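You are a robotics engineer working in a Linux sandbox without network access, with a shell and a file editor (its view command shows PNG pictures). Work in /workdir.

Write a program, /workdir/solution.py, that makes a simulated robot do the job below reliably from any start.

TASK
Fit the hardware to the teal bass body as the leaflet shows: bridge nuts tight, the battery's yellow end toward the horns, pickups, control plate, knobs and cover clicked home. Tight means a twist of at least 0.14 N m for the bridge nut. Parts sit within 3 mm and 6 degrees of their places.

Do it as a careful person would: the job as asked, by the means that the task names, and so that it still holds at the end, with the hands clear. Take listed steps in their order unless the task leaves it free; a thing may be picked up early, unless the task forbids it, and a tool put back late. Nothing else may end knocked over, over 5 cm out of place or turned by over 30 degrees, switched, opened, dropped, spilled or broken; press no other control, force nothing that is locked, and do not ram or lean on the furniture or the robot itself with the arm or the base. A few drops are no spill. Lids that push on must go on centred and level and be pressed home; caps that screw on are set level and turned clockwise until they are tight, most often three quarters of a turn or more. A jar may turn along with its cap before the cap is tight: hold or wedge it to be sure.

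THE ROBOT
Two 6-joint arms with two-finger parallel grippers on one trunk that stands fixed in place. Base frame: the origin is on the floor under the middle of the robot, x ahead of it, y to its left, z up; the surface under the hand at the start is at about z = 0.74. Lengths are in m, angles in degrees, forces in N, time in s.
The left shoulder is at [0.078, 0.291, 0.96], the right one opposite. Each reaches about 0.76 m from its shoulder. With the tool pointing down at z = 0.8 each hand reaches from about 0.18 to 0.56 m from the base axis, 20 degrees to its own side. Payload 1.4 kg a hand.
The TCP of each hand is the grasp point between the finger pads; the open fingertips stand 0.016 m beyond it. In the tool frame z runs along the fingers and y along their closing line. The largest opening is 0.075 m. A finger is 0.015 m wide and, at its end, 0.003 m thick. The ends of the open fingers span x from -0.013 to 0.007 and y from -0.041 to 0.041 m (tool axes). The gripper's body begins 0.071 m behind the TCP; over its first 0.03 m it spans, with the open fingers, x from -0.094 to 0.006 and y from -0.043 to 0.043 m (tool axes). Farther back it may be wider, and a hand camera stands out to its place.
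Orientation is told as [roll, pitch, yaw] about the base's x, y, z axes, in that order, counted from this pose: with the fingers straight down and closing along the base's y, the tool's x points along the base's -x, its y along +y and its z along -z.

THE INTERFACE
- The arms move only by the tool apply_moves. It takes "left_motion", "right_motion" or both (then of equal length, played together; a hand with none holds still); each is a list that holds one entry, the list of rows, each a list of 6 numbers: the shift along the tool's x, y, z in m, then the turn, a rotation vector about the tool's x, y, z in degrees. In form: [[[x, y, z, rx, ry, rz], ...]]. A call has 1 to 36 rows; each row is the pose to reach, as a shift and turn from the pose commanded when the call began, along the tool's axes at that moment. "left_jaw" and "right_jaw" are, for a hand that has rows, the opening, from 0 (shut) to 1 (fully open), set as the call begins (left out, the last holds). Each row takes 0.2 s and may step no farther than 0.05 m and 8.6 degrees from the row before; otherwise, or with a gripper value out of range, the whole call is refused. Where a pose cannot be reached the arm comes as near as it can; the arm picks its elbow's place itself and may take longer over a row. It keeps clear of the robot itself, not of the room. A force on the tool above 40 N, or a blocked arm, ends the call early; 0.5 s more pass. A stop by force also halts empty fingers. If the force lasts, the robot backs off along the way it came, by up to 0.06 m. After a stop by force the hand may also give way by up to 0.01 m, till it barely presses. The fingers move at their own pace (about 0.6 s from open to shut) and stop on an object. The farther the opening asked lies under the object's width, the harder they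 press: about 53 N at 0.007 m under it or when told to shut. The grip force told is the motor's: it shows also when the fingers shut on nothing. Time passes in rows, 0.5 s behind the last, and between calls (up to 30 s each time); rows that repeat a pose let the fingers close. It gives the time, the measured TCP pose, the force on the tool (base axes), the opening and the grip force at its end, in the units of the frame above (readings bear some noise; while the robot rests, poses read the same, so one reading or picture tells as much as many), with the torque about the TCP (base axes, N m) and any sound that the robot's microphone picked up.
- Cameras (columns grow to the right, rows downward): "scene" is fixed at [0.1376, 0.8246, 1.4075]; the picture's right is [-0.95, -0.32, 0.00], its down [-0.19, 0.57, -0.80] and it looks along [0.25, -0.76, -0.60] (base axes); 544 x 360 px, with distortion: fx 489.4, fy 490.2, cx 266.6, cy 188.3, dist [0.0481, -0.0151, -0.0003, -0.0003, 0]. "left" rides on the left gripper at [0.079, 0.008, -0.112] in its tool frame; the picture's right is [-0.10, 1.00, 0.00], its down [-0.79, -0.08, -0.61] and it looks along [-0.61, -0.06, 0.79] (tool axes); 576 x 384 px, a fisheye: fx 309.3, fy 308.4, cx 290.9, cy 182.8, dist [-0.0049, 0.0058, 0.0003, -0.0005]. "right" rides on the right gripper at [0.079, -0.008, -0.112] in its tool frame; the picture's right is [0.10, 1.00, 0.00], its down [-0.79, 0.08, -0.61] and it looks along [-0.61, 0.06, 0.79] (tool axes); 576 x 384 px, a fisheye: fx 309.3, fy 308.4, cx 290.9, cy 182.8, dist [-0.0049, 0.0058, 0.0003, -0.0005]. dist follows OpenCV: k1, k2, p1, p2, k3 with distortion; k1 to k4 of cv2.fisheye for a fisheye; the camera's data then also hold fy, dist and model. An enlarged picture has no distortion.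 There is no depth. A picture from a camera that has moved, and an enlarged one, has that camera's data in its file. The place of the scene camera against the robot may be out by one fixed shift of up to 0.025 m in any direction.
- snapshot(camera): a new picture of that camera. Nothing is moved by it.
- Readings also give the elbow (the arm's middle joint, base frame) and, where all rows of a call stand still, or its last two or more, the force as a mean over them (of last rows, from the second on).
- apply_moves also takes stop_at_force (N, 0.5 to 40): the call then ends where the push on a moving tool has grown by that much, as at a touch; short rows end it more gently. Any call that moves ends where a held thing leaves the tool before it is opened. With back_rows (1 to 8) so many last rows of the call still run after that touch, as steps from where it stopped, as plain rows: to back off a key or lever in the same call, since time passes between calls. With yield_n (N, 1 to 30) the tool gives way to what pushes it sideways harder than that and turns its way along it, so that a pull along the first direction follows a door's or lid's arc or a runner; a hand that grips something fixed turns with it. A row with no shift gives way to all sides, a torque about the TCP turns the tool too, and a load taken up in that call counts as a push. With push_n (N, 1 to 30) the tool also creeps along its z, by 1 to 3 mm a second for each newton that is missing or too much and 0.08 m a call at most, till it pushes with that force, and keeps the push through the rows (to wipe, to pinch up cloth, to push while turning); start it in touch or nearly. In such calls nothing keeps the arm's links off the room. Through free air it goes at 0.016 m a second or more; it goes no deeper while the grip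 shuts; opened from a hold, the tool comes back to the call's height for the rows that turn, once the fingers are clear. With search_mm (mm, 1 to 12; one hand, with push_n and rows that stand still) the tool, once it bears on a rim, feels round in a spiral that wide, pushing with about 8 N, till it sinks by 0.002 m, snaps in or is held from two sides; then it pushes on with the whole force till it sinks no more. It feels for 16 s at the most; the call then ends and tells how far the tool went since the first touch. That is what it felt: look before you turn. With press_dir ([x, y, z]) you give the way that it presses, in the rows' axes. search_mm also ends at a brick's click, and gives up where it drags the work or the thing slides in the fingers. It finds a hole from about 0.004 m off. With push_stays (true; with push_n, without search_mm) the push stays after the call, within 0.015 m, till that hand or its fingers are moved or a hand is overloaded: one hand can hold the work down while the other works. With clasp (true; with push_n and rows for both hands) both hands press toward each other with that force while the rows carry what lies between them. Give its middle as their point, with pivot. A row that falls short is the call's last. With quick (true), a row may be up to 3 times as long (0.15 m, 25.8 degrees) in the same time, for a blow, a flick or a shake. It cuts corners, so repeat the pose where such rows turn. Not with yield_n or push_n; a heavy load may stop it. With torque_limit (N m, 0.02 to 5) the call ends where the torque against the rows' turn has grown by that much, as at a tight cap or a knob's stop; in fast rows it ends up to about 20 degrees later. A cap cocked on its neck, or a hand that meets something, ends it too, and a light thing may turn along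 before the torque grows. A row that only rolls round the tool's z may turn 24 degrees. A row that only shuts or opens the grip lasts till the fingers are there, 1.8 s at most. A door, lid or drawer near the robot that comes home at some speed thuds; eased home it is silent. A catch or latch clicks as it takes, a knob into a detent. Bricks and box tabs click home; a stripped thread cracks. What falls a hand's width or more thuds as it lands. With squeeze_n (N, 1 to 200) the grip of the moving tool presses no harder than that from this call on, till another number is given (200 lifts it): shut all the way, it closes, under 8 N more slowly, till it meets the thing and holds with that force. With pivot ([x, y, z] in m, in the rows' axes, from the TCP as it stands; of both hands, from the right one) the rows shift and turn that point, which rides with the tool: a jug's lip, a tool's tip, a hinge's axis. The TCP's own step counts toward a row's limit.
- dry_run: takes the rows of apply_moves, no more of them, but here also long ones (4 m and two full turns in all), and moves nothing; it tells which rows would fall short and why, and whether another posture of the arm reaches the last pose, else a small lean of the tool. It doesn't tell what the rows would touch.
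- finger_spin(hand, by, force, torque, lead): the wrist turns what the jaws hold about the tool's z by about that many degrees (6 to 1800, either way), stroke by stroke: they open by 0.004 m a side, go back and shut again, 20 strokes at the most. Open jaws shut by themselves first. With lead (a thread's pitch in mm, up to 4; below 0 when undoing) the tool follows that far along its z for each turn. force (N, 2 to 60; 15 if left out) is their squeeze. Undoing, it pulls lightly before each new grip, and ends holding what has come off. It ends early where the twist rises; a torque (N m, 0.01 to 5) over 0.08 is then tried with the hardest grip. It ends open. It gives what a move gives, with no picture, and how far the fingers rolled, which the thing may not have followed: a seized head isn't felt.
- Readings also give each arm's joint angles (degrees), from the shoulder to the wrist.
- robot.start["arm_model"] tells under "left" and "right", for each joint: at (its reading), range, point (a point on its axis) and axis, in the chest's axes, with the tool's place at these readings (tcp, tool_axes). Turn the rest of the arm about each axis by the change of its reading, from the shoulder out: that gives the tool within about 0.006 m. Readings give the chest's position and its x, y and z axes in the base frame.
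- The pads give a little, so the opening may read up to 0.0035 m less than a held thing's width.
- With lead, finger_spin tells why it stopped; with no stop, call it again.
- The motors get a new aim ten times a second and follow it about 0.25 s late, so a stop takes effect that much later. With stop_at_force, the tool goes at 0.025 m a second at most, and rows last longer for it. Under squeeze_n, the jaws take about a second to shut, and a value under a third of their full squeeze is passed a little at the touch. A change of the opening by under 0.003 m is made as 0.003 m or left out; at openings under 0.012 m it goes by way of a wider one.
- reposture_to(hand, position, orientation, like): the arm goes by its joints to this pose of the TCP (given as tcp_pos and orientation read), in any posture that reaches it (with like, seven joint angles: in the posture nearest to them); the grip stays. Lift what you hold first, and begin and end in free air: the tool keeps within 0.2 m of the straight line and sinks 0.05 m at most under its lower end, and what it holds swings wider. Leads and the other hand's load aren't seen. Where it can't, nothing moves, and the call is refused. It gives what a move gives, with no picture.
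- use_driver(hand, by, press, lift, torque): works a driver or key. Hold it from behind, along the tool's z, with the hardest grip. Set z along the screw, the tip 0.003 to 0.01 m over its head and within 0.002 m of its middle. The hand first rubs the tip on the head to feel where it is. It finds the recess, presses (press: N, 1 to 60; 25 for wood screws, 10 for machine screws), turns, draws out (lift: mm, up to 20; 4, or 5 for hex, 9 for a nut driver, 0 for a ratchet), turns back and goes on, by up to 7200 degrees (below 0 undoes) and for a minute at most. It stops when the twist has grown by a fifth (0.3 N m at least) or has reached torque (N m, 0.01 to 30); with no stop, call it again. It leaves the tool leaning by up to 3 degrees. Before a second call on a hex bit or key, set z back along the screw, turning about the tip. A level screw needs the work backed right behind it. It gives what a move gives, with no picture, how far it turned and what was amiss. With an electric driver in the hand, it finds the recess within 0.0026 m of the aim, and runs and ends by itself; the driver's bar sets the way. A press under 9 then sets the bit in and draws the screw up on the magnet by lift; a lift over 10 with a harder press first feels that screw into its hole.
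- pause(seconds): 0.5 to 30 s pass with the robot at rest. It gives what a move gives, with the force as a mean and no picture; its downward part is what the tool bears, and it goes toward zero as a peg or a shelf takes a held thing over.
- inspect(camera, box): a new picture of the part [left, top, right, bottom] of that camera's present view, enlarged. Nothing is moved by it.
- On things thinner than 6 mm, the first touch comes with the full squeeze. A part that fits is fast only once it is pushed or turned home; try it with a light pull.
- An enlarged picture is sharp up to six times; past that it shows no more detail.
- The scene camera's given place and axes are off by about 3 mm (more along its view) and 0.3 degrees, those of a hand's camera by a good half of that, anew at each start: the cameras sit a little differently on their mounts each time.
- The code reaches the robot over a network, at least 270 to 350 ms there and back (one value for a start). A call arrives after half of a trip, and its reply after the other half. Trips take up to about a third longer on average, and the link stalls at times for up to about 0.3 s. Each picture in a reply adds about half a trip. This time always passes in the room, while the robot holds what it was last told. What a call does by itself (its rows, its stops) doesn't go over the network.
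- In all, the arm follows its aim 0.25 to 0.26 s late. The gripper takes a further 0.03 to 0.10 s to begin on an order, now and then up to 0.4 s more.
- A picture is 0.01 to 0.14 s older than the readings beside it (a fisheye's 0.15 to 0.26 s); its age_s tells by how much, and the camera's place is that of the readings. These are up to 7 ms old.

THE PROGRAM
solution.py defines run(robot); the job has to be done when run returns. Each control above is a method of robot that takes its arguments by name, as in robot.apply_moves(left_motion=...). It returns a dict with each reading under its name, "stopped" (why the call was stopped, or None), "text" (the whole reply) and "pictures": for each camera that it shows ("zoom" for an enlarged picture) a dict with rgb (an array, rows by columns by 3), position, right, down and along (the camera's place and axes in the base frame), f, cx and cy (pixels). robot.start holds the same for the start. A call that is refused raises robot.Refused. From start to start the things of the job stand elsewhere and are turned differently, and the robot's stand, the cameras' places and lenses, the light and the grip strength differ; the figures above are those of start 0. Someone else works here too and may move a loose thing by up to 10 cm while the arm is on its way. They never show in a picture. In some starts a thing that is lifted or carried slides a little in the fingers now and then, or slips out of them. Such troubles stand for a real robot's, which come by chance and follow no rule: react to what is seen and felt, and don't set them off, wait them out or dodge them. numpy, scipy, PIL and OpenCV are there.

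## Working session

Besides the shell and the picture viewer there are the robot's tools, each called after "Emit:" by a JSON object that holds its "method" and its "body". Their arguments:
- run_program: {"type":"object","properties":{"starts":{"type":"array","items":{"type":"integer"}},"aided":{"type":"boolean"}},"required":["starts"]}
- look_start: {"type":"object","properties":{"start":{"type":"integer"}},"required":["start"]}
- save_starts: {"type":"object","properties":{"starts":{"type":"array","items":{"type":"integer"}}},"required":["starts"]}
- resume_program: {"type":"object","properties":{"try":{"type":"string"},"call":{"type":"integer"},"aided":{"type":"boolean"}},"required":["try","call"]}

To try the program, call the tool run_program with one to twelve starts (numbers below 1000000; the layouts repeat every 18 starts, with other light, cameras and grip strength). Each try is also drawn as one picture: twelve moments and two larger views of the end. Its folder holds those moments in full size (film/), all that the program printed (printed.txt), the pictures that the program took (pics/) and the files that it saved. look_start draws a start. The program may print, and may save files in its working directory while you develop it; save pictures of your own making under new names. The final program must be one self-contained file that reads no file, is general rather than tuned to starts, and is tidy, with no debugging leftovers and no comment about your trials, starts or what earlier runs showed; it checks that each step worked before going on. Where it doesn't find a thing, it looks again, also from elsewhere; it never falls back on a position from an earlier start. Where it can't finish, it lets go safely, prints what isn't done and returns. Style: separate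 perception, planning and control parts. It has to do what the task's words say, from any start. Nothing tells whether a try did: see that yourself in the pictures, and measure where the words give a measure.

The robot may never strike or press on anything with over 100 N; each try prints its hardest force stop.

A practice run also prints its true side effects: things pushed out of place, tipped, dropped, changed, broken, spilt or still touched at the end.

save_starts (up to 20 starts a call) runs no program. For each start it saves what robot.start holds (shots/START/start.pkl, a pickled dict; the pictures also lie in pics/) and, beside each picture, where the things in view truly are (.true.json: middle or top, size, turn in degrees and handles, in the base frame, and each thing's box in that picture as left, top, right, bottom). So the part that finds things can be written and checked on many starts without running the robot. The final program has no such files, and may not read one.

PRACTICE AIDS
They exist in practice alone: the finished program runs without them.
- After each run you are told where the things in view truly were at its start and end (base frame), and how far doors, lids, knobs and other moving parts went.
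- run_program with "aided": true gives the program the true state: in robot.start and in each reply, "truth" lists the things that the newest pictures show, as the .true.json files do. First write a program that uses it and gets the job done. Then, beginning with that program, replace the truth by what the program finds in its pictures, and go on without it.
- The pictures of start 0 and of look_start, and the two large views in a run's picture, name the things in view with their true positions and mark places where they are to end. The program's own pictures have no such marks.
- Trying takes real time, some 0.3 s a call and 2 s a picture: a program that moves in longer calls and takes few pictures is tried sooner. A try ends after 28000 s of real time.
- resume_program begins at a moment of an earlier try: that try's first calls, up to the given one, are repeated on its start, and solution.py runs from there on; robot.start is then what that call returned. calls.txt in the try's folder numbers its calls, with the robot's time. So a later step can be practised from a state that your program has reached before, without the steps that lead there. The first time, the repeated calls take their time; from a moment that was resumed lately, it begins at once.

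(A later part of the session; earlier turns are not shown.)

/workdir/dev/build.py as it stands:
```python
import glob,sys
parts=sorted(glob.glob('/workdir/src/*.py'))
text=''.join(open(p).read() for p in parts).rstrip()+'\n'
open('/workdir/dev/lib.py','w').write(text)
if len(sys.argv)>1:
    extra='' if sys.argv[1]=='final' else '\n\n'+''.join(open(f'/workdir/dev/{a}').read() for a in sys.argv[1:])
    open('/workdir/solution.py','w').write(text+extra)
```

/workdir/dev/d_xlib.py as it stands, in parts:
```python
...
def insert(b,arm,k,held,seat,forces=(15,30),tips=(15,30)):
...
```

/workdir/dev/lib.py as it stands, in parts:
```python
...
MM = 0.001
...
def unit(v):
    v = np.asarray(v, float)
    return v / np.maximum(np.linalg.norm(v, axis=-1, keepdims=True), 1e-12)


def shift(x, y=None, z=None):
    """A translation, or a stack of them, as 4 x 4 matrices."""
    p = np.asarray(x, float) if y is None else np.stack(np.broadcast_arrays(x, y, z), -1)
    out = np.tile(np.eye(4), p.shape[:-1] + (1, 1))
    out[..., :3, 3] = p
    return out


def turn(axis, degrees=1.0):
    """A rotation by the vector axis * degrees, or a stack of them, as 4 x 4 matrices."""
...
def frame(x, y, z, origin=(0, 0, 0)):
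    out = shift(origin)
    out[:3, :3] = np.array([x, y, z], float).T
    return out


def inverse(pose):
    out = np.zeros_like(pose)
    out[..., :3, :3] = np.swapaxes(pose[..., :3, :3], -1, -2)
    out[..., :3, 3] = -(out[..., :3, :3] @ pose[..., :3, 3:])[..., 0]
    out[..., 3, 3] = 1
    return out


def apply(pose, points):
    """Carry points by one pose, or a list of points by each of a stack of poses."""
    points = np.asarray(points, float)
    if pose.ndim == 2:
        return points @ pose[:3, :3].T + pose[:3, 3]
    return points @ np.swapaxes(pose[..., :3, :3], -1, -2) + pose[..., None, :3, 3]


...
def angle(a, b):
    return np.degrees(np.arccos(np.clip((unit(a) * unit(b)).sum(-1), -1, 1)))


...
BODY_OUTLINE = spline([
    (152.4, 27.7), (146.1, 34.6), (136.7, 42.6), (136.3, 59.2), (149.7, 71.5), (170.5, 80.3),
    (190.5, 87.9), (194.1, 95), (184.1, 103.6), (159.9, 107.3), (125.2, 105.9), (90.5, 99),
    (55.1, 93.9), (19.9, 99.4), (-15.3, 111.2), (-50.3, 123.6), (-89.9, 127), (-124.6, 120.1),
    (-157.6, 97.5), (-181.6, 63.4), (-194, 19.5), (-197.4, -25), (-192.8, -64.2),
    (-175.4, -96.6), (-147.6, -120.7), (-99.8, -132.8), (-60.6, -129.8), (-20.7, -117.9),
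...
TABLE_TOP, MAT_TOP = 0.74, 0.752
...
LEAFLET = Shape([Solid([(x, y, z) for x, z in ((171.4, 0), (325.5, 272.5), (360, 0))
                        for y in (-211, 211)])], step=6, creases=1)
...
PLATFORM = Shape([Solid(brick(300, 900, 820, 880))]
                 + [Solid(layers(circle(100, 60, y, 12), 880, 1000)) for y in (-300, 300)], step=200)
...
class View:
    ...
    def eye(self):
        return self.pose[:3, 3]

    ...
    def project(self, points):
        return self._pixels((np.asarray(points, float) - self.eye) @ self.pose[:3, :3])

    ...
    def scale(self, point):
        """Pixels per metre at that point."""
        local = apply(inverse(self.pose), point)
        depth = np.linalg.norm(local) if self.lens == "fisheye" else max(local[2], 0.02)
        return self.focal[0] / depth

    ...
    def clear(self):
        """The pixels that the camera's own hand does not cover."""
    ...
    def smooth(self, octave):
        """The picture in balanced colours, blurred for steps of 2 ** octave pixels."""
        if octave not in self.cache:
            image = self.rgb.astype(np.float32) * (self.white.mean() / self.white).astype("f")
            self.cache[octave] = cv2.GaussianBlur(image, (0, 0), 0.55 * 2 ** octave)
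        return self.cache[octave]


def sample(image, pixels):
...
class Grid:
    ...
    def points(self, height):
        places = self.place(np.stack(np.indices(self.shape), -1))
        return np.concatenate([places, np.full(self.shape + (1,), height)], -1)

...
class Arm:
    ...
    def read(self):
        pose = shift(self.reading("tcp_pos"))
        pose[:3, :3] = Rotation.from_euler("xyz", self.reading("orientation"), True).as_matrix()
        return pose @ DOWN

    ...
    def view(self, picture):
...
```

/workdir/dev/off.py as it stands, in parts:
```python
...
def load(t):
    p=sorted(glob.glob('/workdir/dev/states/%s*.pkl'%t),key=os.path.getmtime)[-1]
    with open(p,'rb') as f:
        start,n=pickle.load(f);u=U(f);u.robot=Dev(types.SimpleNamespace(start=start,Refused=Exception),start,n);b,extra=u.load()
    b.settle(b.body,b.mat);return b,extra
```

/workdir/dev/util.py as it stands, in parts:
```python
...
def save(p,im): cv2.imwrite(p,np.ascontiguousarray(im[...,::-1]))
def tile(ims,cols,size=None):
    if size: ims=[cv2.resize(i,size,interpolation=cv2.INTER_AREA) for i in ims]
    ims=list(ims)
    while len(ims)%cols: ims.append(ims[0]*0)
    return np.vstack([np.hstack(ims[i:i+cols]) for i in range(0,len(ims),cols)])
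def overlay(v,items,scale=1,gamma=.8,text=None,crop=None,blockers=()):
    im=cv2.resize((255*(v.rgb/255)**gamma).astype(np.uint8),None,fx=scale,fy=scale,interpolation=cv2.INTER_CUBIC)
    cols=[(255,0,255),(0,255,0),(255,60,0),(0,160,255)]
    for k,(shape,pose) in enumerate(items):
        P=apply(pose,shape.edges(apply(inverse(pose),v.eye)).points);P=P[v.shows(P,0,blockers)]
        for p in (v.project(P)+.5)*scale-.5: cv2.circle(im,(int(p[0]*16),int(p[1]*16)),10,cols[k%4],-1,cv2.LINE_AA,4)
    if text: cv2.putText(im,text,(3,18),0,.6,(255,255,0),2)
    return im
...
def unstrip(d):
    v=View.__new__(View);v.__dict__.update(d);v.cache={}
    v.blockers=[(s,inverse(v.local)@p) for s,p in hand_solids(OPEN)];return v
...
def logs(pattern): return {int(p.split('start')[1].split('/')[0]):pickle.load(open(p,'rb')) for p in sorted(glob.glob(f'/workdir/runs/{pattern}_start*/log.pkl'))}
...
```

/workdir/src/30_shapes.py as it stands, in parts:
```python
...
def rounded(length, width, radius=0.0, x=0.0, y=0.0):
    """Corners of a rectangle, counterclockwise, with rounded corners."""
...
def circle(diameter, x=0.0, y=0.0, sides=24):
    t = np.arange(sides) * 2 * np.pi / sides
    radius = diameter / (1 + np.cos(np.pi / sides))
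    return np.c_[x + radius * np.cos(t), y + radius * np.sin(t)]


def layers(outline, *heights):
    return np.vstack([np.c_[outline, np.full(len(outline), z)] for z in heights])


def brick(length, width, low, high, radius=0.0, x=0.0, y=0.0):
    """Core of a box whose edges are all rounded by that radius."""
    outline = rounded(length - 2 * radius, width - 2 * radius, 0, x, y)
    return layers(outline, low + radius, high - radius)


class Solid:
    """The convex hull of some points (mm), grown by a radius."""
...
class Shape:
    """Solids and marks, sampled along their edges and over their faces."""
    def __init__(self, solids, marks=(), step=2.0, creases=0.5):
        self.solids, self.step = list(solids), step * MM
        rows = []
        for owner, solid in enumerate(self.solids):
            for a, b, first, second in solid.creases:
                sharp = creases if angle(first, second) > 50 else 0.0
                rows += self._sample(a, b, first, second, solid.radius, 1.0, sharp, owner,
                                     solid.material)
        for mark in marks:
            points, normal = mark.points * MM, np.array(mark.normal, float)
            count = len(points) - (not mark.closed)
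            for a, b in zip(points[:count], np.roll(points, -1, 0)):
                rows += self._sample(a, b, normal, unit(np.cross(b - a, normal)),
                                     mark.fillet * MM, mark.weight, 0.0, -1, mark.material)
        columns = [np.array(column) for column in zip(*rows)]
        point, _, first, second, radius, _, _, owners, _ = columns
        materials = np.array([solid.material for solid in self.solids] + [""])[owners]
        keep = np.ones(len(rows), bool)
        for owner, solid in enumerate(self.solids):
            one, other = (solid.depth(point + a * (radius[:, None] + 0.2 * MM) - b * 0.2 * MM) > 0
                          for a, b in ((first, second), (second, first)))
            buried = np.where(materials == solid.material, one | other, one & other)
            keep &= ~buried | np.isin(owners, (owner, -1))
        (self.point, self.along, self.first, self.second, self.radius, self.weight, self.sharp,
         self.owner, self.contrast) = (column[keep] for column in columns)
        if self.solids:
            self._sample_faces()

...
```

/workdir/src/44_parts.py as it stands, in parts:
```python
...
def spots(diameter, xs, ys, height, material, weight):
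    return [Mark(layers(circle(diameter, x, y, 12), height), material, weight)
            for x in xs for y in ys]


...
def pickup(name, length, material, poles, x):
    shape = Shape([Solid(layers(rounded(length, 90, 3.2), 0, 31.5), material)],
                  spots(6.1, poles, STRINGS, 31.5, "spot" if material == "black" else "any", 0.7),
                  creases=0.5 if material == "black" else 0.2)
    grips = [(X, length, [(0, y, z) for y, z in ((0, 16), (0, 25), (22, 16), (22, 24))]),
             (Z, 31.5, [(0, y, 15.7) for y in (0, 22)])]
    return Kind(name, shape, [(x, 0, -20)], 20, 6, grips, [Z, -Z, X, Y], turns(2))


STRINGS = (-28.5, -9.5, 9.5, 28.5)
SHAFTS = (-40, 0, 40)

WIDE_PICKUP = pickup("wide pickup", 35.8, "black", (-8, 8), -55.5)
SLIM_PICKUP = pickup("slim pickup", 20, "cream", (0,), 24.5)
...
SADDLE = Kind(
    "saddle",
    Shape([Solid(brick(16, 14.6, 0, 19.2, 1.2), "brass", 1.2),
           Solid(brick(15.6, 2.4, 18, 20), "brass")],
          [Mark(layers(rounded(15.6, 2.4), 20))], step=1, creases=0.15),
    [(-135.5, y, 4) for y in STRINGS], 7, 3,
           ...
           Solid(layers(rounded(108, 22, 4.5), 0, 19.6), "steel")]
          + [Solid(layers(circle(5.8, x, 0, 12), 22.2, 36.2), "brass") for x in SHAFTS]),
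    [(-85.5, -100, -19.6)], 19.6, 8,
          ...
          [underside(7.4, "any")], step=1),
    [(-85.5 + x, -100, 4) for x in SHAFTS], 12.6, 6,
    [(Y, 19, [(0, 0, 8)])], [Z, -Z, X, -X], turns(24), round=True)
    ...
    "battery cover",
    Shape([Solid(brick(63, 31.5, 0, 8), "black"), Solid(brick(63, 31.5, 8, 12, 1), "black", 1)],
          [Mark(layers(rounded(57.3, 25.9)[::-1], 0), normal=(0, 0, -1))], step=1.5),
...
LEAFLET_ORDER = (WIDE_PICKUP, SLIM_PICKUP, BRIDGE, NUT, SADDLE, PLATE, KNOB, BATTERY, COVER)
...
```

```bash
cd /workdir && python3 - <<'E'
p='src/44_parts.py';s=open(p).read()
s=s.replace('''    shape = Shape([Solid(layers(rounded(length, 90, 3.2), 0, 31.5), material)],
                  spots(6.1, poles, STRINGS, 31.5, "spot" if material == "black" else "any", 0.7),
                  creases=0.5 if material == "black" else 0.2)
    grips = [(X, length, [(0, y, z) for y, z in ((0, 16), (0, 25), (22, 16), (22, 24))]),
             (Z, 31.5, [(0, y, 15.7) for y in (0, 22)])]''','''    core = layers(rounded(length - 2.6, 87.5, 2.3), 1.3, 30.8)
    shape = Shape([Solid(core, material, 1.3)],
                  spots(6, poles, STRINGS, 32.4, "spot" if material == "black" else "any", 0.7),
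                  creases=0.3 if material == "black" else 0.2)
    grips = [(X, length, [(0, y, z) for y, z in ((0, 16), (0, 25), (22, 16), (22, 24))]),
             (Z, 32, [(0, y, 16) for y in (0, 22)])]''')
s=s.replace('pickup("wide pickup", 35.8,','pickup("wide pickup", 36,')
s=s.replace('''          + [Solid(layers(circle(5.8, x, 0, 12), 22.2, 36.2), "brass") for x in SHAFTS]),''','''          + [Solid(layers(circle(10.5, x, 0, 12), 22.2, 24.3), "chrome") for x in SHAFTS]
          + [Solid(layers(circle(5.8, x, 0, 12), 24.3, 36.1), "brass") for x in SHAFTS]),''')
s=s.replace("[(-85.5 + x, -100, 4) for x in SHAFTS], 12.6, 6,","[(-85.5 + x, -100, 5) for x in SHAFTS], 11.5, 6,")
s=s.replace('Solid(brick(63, 31.5, 8, 12, 1), "black", 1)]','Solid(brick(63.2, 31.7, 8, 12.1, 1.1), "black", 1.1)]')
open(p,'w').write(s)
p='src/30_shapes.py';s=open(p).read()
s=s.replace("self.solids, self.step = list(solids), step * MM","self.solids, self.marks, self.step = list(solids), list(marks), step * MM")
open(p,'w').write(s)
E
python3 dev/build.py; export OMP_NUM_THREADS=1 OPENBLAS_NUM_THREADS=1; python3 dev/rec1.py
cat > /tmp/m2.py <<'E'
import sys;sys.path.insert(0,'/workdir/dev')
from util import *
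L={**logs('029'),**logs('030')};R=pickle.load(open('/tmp/rec1.pkl','rb'));K={k.name:k for k in LEAFLET_ORDER}
def marked(view,kind,pose):
    lines=np.vstack([np.linspace(m.points,np.roll(m.points,1,0),12).reshape(-1,3) for m in kind.shape.marks])*MM
    sight=unit(apply(inverse(pose),view.eye)-lines.mean(0))
    if sight[2]<.25: return None
    half=np.ptp(kind.shape.hull,axis=0)[:2]/2-1.5*MM-.5*MM/sight[2]
    grid=np.stack(np.meshgrid(*(np.arange(-h,h,.3*MM) for h in half),lines[:1,2],indexing='ij'),-1)[:,:,0]
    patch=np.log(sample(view.smooth(0),view.project(apply(pose,grid)))+10)
    patch=cv2.GaussianBlur(patch,(0,0),1.2)
    busy=(np.abs(np.gradient(patch,axis=1)-cv2.GaussianBlur(np.gradient(patch,axis=1),(0,0),6))**2).sum(2)
    from scipy.spatial import cKDTree
    near=cKDTree(lines).query(grid)[0]<1.0*MM
    rows=near.any(1)[:,None]
    return np.log(busy[near].mean()/busy[~near&rows].mean())
for name in('slim pickup','wide pickup','saddle'):
  for r in R:
    if r['kind']!=name: continue
    k=K[name];t=L[r['s']]['close'][r['i']][1];out=[]
    alts=[np.eye(4),turn(Y,180)]+([turn(Z,90),turn(Y,180)@turn(Z,90)] if k is SADDLE else [])
    for a in alts:
        m=[marked(unstrip(d),k,p@shift(k.middle)@a@shift(-k.middle)) for d,p in zip(L[r['s']]['close'][r['i']][0],r['poses'])]
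        out.append(' '.join('  - ' if x is None else '%4.1f'%x for x in m))
    print(name[:4],'%d.%d'%(r['s'],r['i']),'T%d'%t['tilt'],' | '.join(out))
E
python3 /tmp/m2.py | column -c 200
```

```text
close 7.3 slim pickup T90 d[-0.1 -1.8 -0.4] dt 1 dy 0 E 105 sup 0.70 other 101  2.2s
BAD 7.8 saddle T90 d[-1.4  4.4 20. ] dt -1 dy 0 E 37 sup 0.65 other 29  1.4s
close 18.14 bridge nut T154 d[1.8 1.4 2.5] dt -0 dy 0 E 37 sup 0.59 other 36  0.9s
close 23.4 slim pickup T90 d[0.3 1.2 1.2] dt -0 dy 0 E 116 sup 0.74 other 108  2.0s
close 27.8 saddle T90 d[-1.7  2.3 -1.1] dt 0 dy 0 E 29 sup 0.65 other 27  0.9s
close 31.2 slim pickup T90 d[0.7 1.1 1.8] dt -0 dy 0 E 121 sup 0.82 other 116  0.6s
close 34.1 slim pickup T90 d[-3.1 -4.1 -2.9] dt 0 dy 0 E 113 sup 0.78 other 107  1.7s
wide pickup 10 sup [0.7  0.74 0.81] E [145. 154. 176.] t 1.2
slim pickup 10 sup [0.7  0.71 0.76] E [ 93. 104. 111.] t 1.9
bridge 10 sup [0.74 0.74 0.76] E [295. 304. 323.] t 0.8
bridge nut 20 sup [0.59 0.64 0.69] E [36. 42. 51.] t 0.8
saddle 39 sup [0.36 0.56 0.59] E [ 7. 30. 34.] t 0.7
control plate 10 sup [0.61 0.66 0.68] E [155. 189. 206.] t 1.9
knob 30 sup [0.64 0.67 0.69] E [38. 41. 44.] t 0.7
battery 10 sup [0.65 0.69 0.71] E [80. 83. 87.] t 0.7
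battery cover 10 sup [0.7  0.78 0.8 ] E [ 61.  83. 100.] t 1.4bash: column: command not found
Exception ignored on flushing sys.stdout:
BrokenPipeError: [Errno 32] Broken pipe
```

```bash
cd /workdir && python3 /tmp/m2.py | paste - - 
```

```text
slim 2.2 T0  3.6  3.6 |   -    - 	slim 7.3 T90   -   2.1 | -0.1   - 
slim 18.0 T88   -    -  |   -    - 	slim 21.0 T180   -    -  | -0.2  0.1
slim 23.4 T90   -    -  |   -   0.1	slim 26.1 T90   -    -  |   -    - 
slim 27.7 T118   -    -  | -0.0   - 	slim 29.0 T90   -    -  |   -    - 
slim 31.2 T90   -    -  |   -  -0.1	slim 34.1 T90   -    -  |  0.0   - 
wide 2.5 T0  3.4  3.7 |   -    - 	wide 7.6 T0  3.6  3.7 |   -    - 
wide 18.6 T0  3.7  3.6 |   -    - 	wide 21.6 T0  3.9  3.4 |   -    - 
wide 23.3 T0  3.6  2.8 |   -    - 	wide 26.6 T0  3.6  3.6 |   -    - 
wide 27.4 T0  3.6  3.7 |   -    - 	wide 29.5 T0  3.6  3.8 |   -    - 
wide 31.4 T0  3.7  3.6 |   -    - 	wide 34.6 T0  3.7  3.6 |   -    - 
sadd 2.8 T0  2.1  2.1 |   -    -  |  0.1  0.5 |   -    - 	sadd 2.10 T0  1.6  1.7 |   -    -  | -0.6  0.2 |   -    - 
sadd 2.11 T0  2.5  1.8 |   -    -  |  0.1  0.1 |   -    - 	sadd 2.12 T0  2.0  3.1 |   -    -  | -0.0  0.3 |   -    - 
sadd 7.8 T90   -    -  |   -    -  |   -    -  |   -    - 	sadd 7.9 T0  1.7  2.0 |   -    -  |  0.1  0.4 |   -    - 
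sadd 7.10 T0  2.4  1.5 |   -    -  | -0.6 -0.5 |   -    - 	sadd 7.14 T90  2.5   -  |   -   0.4 |  0.6   -  |   -   0.2
sadd 18.8 T0  1.4  2.4 |   -    -  | -0.3  0.0 |   -    - 	sadd 18.10 T0  1.5  2.7 |   -    -  |  0.2 -0.0 |   -    - 
sadd 18.12 T0  1.5  1.5 |   -    -  | -0.5  0.4 |   -    - 	sadd 18.13 T0  2.8  1.6 |   -    -  |  0.2 -0.2 |   -    - 
sadd 21.8 T0  1.5  1.3 |   -    -  | -0.0  0.1 |   -    - 	sadd 21.9 T0  1.7  1.6 |   -    -  |  0.5  0.9 |   -    - 
sadd 21.10 T0  2.1  2.2 |   -    -  | -0.0 -0.3 |   -    - 	sadd 21.12 T0  1.8 -0.1 |   -    -  | -0.5 -0.2 |   -    - 
sadd 23.10 T0  1.4  3.0 |   -    -  |  0.2 -0.0 |   -    - 	sadd 23.11 T0  1.7  2.6 |   -    -  |  0.1 -0.4 |   -    - 
sadd 23.12 T0  3.1  1.5 |   -    -  | -0.0 -0.4 |   -    - 	sadd 23.13 T0  1.1  2.0 |   -    -  |  0.1  0.2 |   -    - 
sadd 26.8 T90   -    -  |   -    -  |   -    -  |   -    - 	sadd 26.11 T0  1.6  1.6 |   -    -  | -0.1 -0.1 |   -    - 
sadd 26.12 T0  1.9  2.3 |   -    -  | -0.9  0.1 |   -    - 	sadd 26.14 T0  2.3  2.2 |   -    -  | -0.2  0.1 |   -    - 
sadd 27.8 T90   -    -  |   -    -  |   -    -  |   -    - 	sadd 27.10 T0  1.4  2.0 |   -    -  |  0.1 -0.1 |   -    - 
sadd 27.13 T0  1.6  1.9 |   -    -  |  0.8  0.1 |   -    - 	sadd 27.14 T0  1.5  1.7 |   -    -  |  0.2 -0.2 |   -    - 
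sadd 29.8 T29  2.6  2.6 |   -    -  |  0.1 -0.2 |   -    - 	sadd 29.9 T0  2.6  1.5 |   -    -  |  0.1  0.4 |   -    - 
sadd 29.11 T0  2.3  2.7 |   -    -  |  0.3  0.3 |   -    - 	sadd 29.12 T0  1.8  2.0 |   -    -  | -0.1  0.0 |   -    - 
sadd 31.8 T0  1.8  1.8 |   -    -  | -0.0 -0.4 |   -    - 	sadd 31.11 T0  1.5  2.3 |   -    -  |  0.4 -0.0 |   -    - 
sadd 31.12 T0  1.9  2.0 |   -    -  |  0.5  0.1 |   -    - 	sadd 31.13 T0  2.6  2.2 |   -    -  |  0.2 -0.1 |   -    - 
sadd 34.10 T0  1.7  1.7 |   -    -  | -0.1  0.2 |   -    - 	sadd 34.12 T0  1.4  3.1 |   -    -  |  0.1  0.0 |   -    - 
sadd 34.13 T0  1.5  2.5 |   -    -  |  0.3  0.4 |   -    - 	sadd 34.14 T0  1.7  1.6 |   -    -  |  0.1 -0.8 |   -    - 
```

```bash
cd /workdir && cat > src/57_spot.py <<'E'


# ======================================================================================
# Perception: what lies on the mat and the table
# ======================================================================================

def tones(view, points, octave=0):
    """Brightness, warmth and greenness (logarithms) with which these points show."""
    red, green, blue = np.moveaxis(np.log(sample(view.smooth(octave), view.project(points)) + 4),
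                                   -1, 0)
    return (red + green + blue) / 3, red - blue, green - (red + blue) / 2


def disc(diameter):
    return cv2.getStructuringElement(cv2.MORPH_ELLIPSE, (diameter, diameter))


def tidy(mask, closing, opening):
    mask = cv2.morphologyEx(mask.astype(np.uint8), cv2.MORPH_CLOSE, disc(closing))
    return cv2.morphologyEx(mask, cv2.MORPH_OPEN, disc(opening))


def silhouettes(view, placed, grown):
    """The pixels that these shapes cover, grown by so many m."""
    mask = np.zeros(view.rgb.shape[:2], np.uint8)
    for shape, pose in placed:
        for solid in shape.solids:
            corners = apply(pose, solid.corners)
            if shape.reach > 0.1:
                corners = np.vstack([apply(pose, np.linspace(a, b, 30)) for a, b, *_ in solid.creases])
            corners = corners[angle(corners - view.eye, view.pose[:3, 2]) < 75]
            if len(corners):
                hull = cv2.convexHull(view.project(corners).clip(-3000, 3000).astype(np.int32))
                rim = 2 * (grown + solid.radius) * view.scale(corners.mean(0))
                cv2.fillPoly(mask, [hull], 1)
                cv2.polylines(mask, [hull], True, 1, int(np.clip(rim, 1, 60)))
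    return mask


class Ground:
    """A view spread over the mat and the table beside it, in cells of the mat's frame."""

    CELL = 0.001
    PLACES = np.stack(np.mgrid[-0.198:0.366:CELL, -0.53:0.53:CELL, 0:1], -1)

    def __init__(self, view, mat, body):
        self.view, self.mat = view, mat
        eye = apply(inverse(mat), view.eye)
        near = np.linalg.norm(self.PLACES[::4, ::4] - eye, axis=2) < min(0.45, 1.8 * eye[2])
        rows, columns = (np.flatnonzero(near.any(k)) * 4 for k in (1, 0))
        local = self.PLACES[rows[0]:rows[-1] + 1, columns[0]:columns[-1] + 1]
        self.points = apply(mat, local)
        self.pixels = view.project(self.points)
        self.inside = np.minimum(0.2585 - np.abs(local[..., 0] - 0.1035),
                                 0.3855 - np.abs(local[..., 1]))
        covered = silhouettes(view, [(LEAFLET, mat), (PLATFORM, np.eye(4))], 0.008)
        for height in (0, -20, -40):
            outline = view.project(apply(body, layers(BODY_OUTLINE, height) * MM))
            outline = [outline.clip(-3000, 3000).astype(np.int32)]
            cv2.fillPoly(covered, outline, 1)
            cv2.polylines(covered, outline, True, 1, 26)
        self.shown = ((self.spread(view.clear() & (covered == 0)) > 0.99)
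                      & ((self.pixels > 3) & (self.pixels < view.size - 4)).all(-1)
                      & (np.linalg.norm(local - eye, axis=2) < min(0.45, 1.8 * eye[2])))
        light, warm, green = tones(view, self.points)
        slope = np.hypot(*np.gradient(light))
        grey = (np.abs(warm) < 0.13) & (np.abs(green) < 0.04)
        wood = (np.abs(warm - 0.45) < 0.2) & (green > 0.01) & (green < 0.14)
        light = light - self.usual(light, np.where(self.inside > 0, grey, wood) & self.shown)
        self.yellow = (green > 0.16) & (warm > 0.55)
        self.blue = (green < -0.07) & (warm < -0.3)
        pale = (np.abs(green + 0.02 - 0.2 * warm) < 0.07) & (np.abs(warm) < 0.3)
        self.pale = pale & ((light < -0.55) | (light > 0.3) | (self.inside < -0.008) & (warm < 0.24))
        self.pale |= (slope > 0.045) & (self.inside > 0.008) & ~self.yellow & ~self.blue

    def spread(self, image):
        return sample(image.astype(np.float32), self.pixels)

    @staticmethod
    def usual(light, plain):
        """The brightness of the bare ground about each cell."""
        if not plain.any():
            return light
        small, weight = light[::6, ::6], plain[::6, ::6].astype(np.float32)
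        usual = np.full_like(small, np.median(light[plain]))
        for width in (20, 10, 6):
            trust = weight * np.exp(-((small - usual) / 0.3) ** 2) + 1e-3
            usual += (cv2.GaussianBlur(trust * (small - usual) * weight, (0, 0), width)
                      / (cv2.GaussianBlur(trust, (0, 0), width) + 0.02))
        return cv2.resize(usual, light.shape[::-1])

    def blobs(self, known):
        """Patches that may be parts, other than the known ones; the largest come first."""
        free = self.shown & (self.spread(silhouettes(
            self.view, [(part.kind.shape, part.pose) for part in known], 0.005)) < 0.5)
        cut = cv2.dilate((~self.shown).astype(np.uint8), disc(5)) > 0
        found = []
        for colour, mask in (("blue", tidy(self.blue & free, 3, 11)),
                             ("yellow", tidy(self.yellow & free, 5, 7)),
                             ("pale", tidy(self.pale & free, 11, 9))):
            count, labels = cv2.connectedComponents(mask)
            for own in (labels == k for k in range(1, count)):
                middle, sides, _ = cv2.minAreaRect(self.points[own][:, :2].astype(np.float32))
                ray = np.r_[middle, MAT_TOP] - self.view.eye
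                found.append(Blob(colour, self.view.eye + ray * (1 + 0.008 / ray[2]), max(sides),
                                  min(sides), cut[own].any()))
        return sorted(found, key=lambda blob: (blob.colour == "pale", -blob.length))


@dataclass
class Blob:
    colour: str
    point: np.ndarray
    length: float
    width: float
    cut: bool
E
python3 dev/build.py; cat > dev/sp1.py <<'E'
import sys;sys.path.insert(0,'/workdir/dev')
from util import *
L={**logs('029'),**logs('030')}
for s in map(int,sys.argv[1:]):
    l=L[s];ims=[]
    for d in l['survey']:
        v=unstrip(d);t=time.time();g=Ground(v,l['mat'],l['body']);B=g.blobs([]);t=time.time()-t
        im=overlay(v,[],text='%.1f'%t)
        for m,c in((g.pale,(255,0,255)),(g.yellow,(255,0,0)),(g.blue,(0,255,255))):
            p=g.pixels[m&g.shown].round().astype(int);im[p[:,1],p[:,0]]=c
        sh=np.zeros(im.shape[:2],np.uint8);p=g.pixels[g.shown].round().astype(int);sh[p[:,1],p[:,0]]=1;sh=cv2.morphologyEx(sh,cv2.MORPH_CLOSE,disc(5));im[sh==0]//=2
        for b in B: cv2.circle(im,tuple(v.project(b.point).astype(int).tolist()),int(b.length/2*v.scale(b.point)),(255,255,255) if b.cut else (0,255,0),1)
        ims.append(im)
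    save('/tmp/a.png',tile(ims,3))
E
python3 dev/sp1.py 21
```

```text
Traceback (most recent call last):
  File "/workdir/dev/sp1.py", line 7, in <module>
    v=unstrip(d);t=time.time();g=Ground(v,l['mat'],l['body']);B=g.blobs([]);t=time.time()-t
                                 ~~~~~~^^^^^^^^^^^^^^^^^^^^^^
  File "/workdir/dev/lib.py", line 1229, in __init__
    slope = np.hypot(*np.gradient(light))
                      ~~~~~~~~~~~^^^^^^^
ValueError: Shape of array too small to calculate a numerical gradient, at least (edge_order + 1) elements are required.
```

View /tmp/a.png

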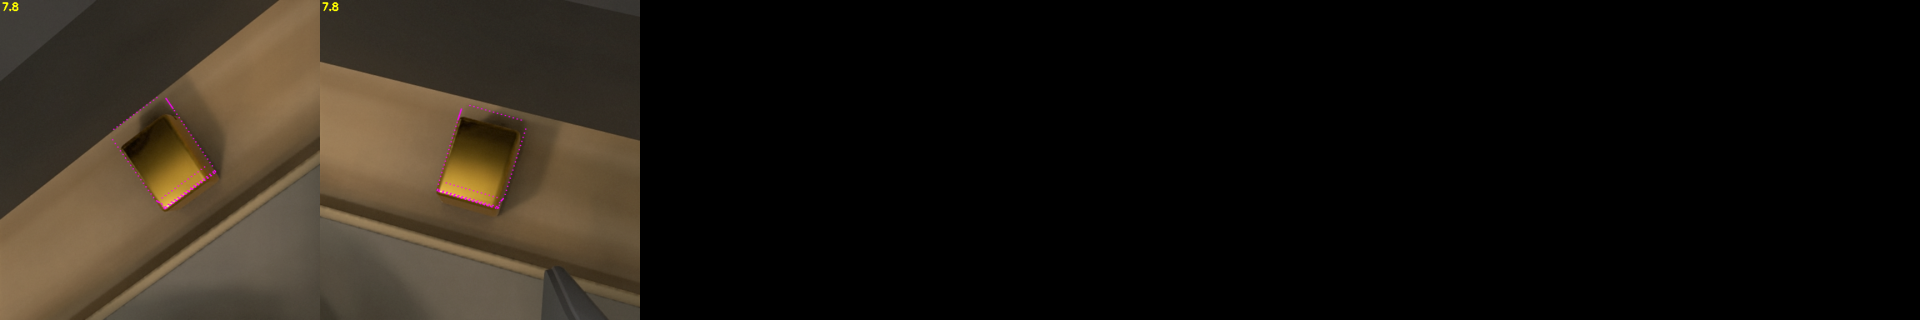

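```bash
cd /workdir && sed -i 's/-0.53:0.53:CELL, 0:1\], -1)$/-0.53:0.53:CELL, 0:1], -1)[:, :, 0]/' src/57_spot.py && python3 dev/build.py && python3 dev/sp1.py 21
```

```text
(no output)
```

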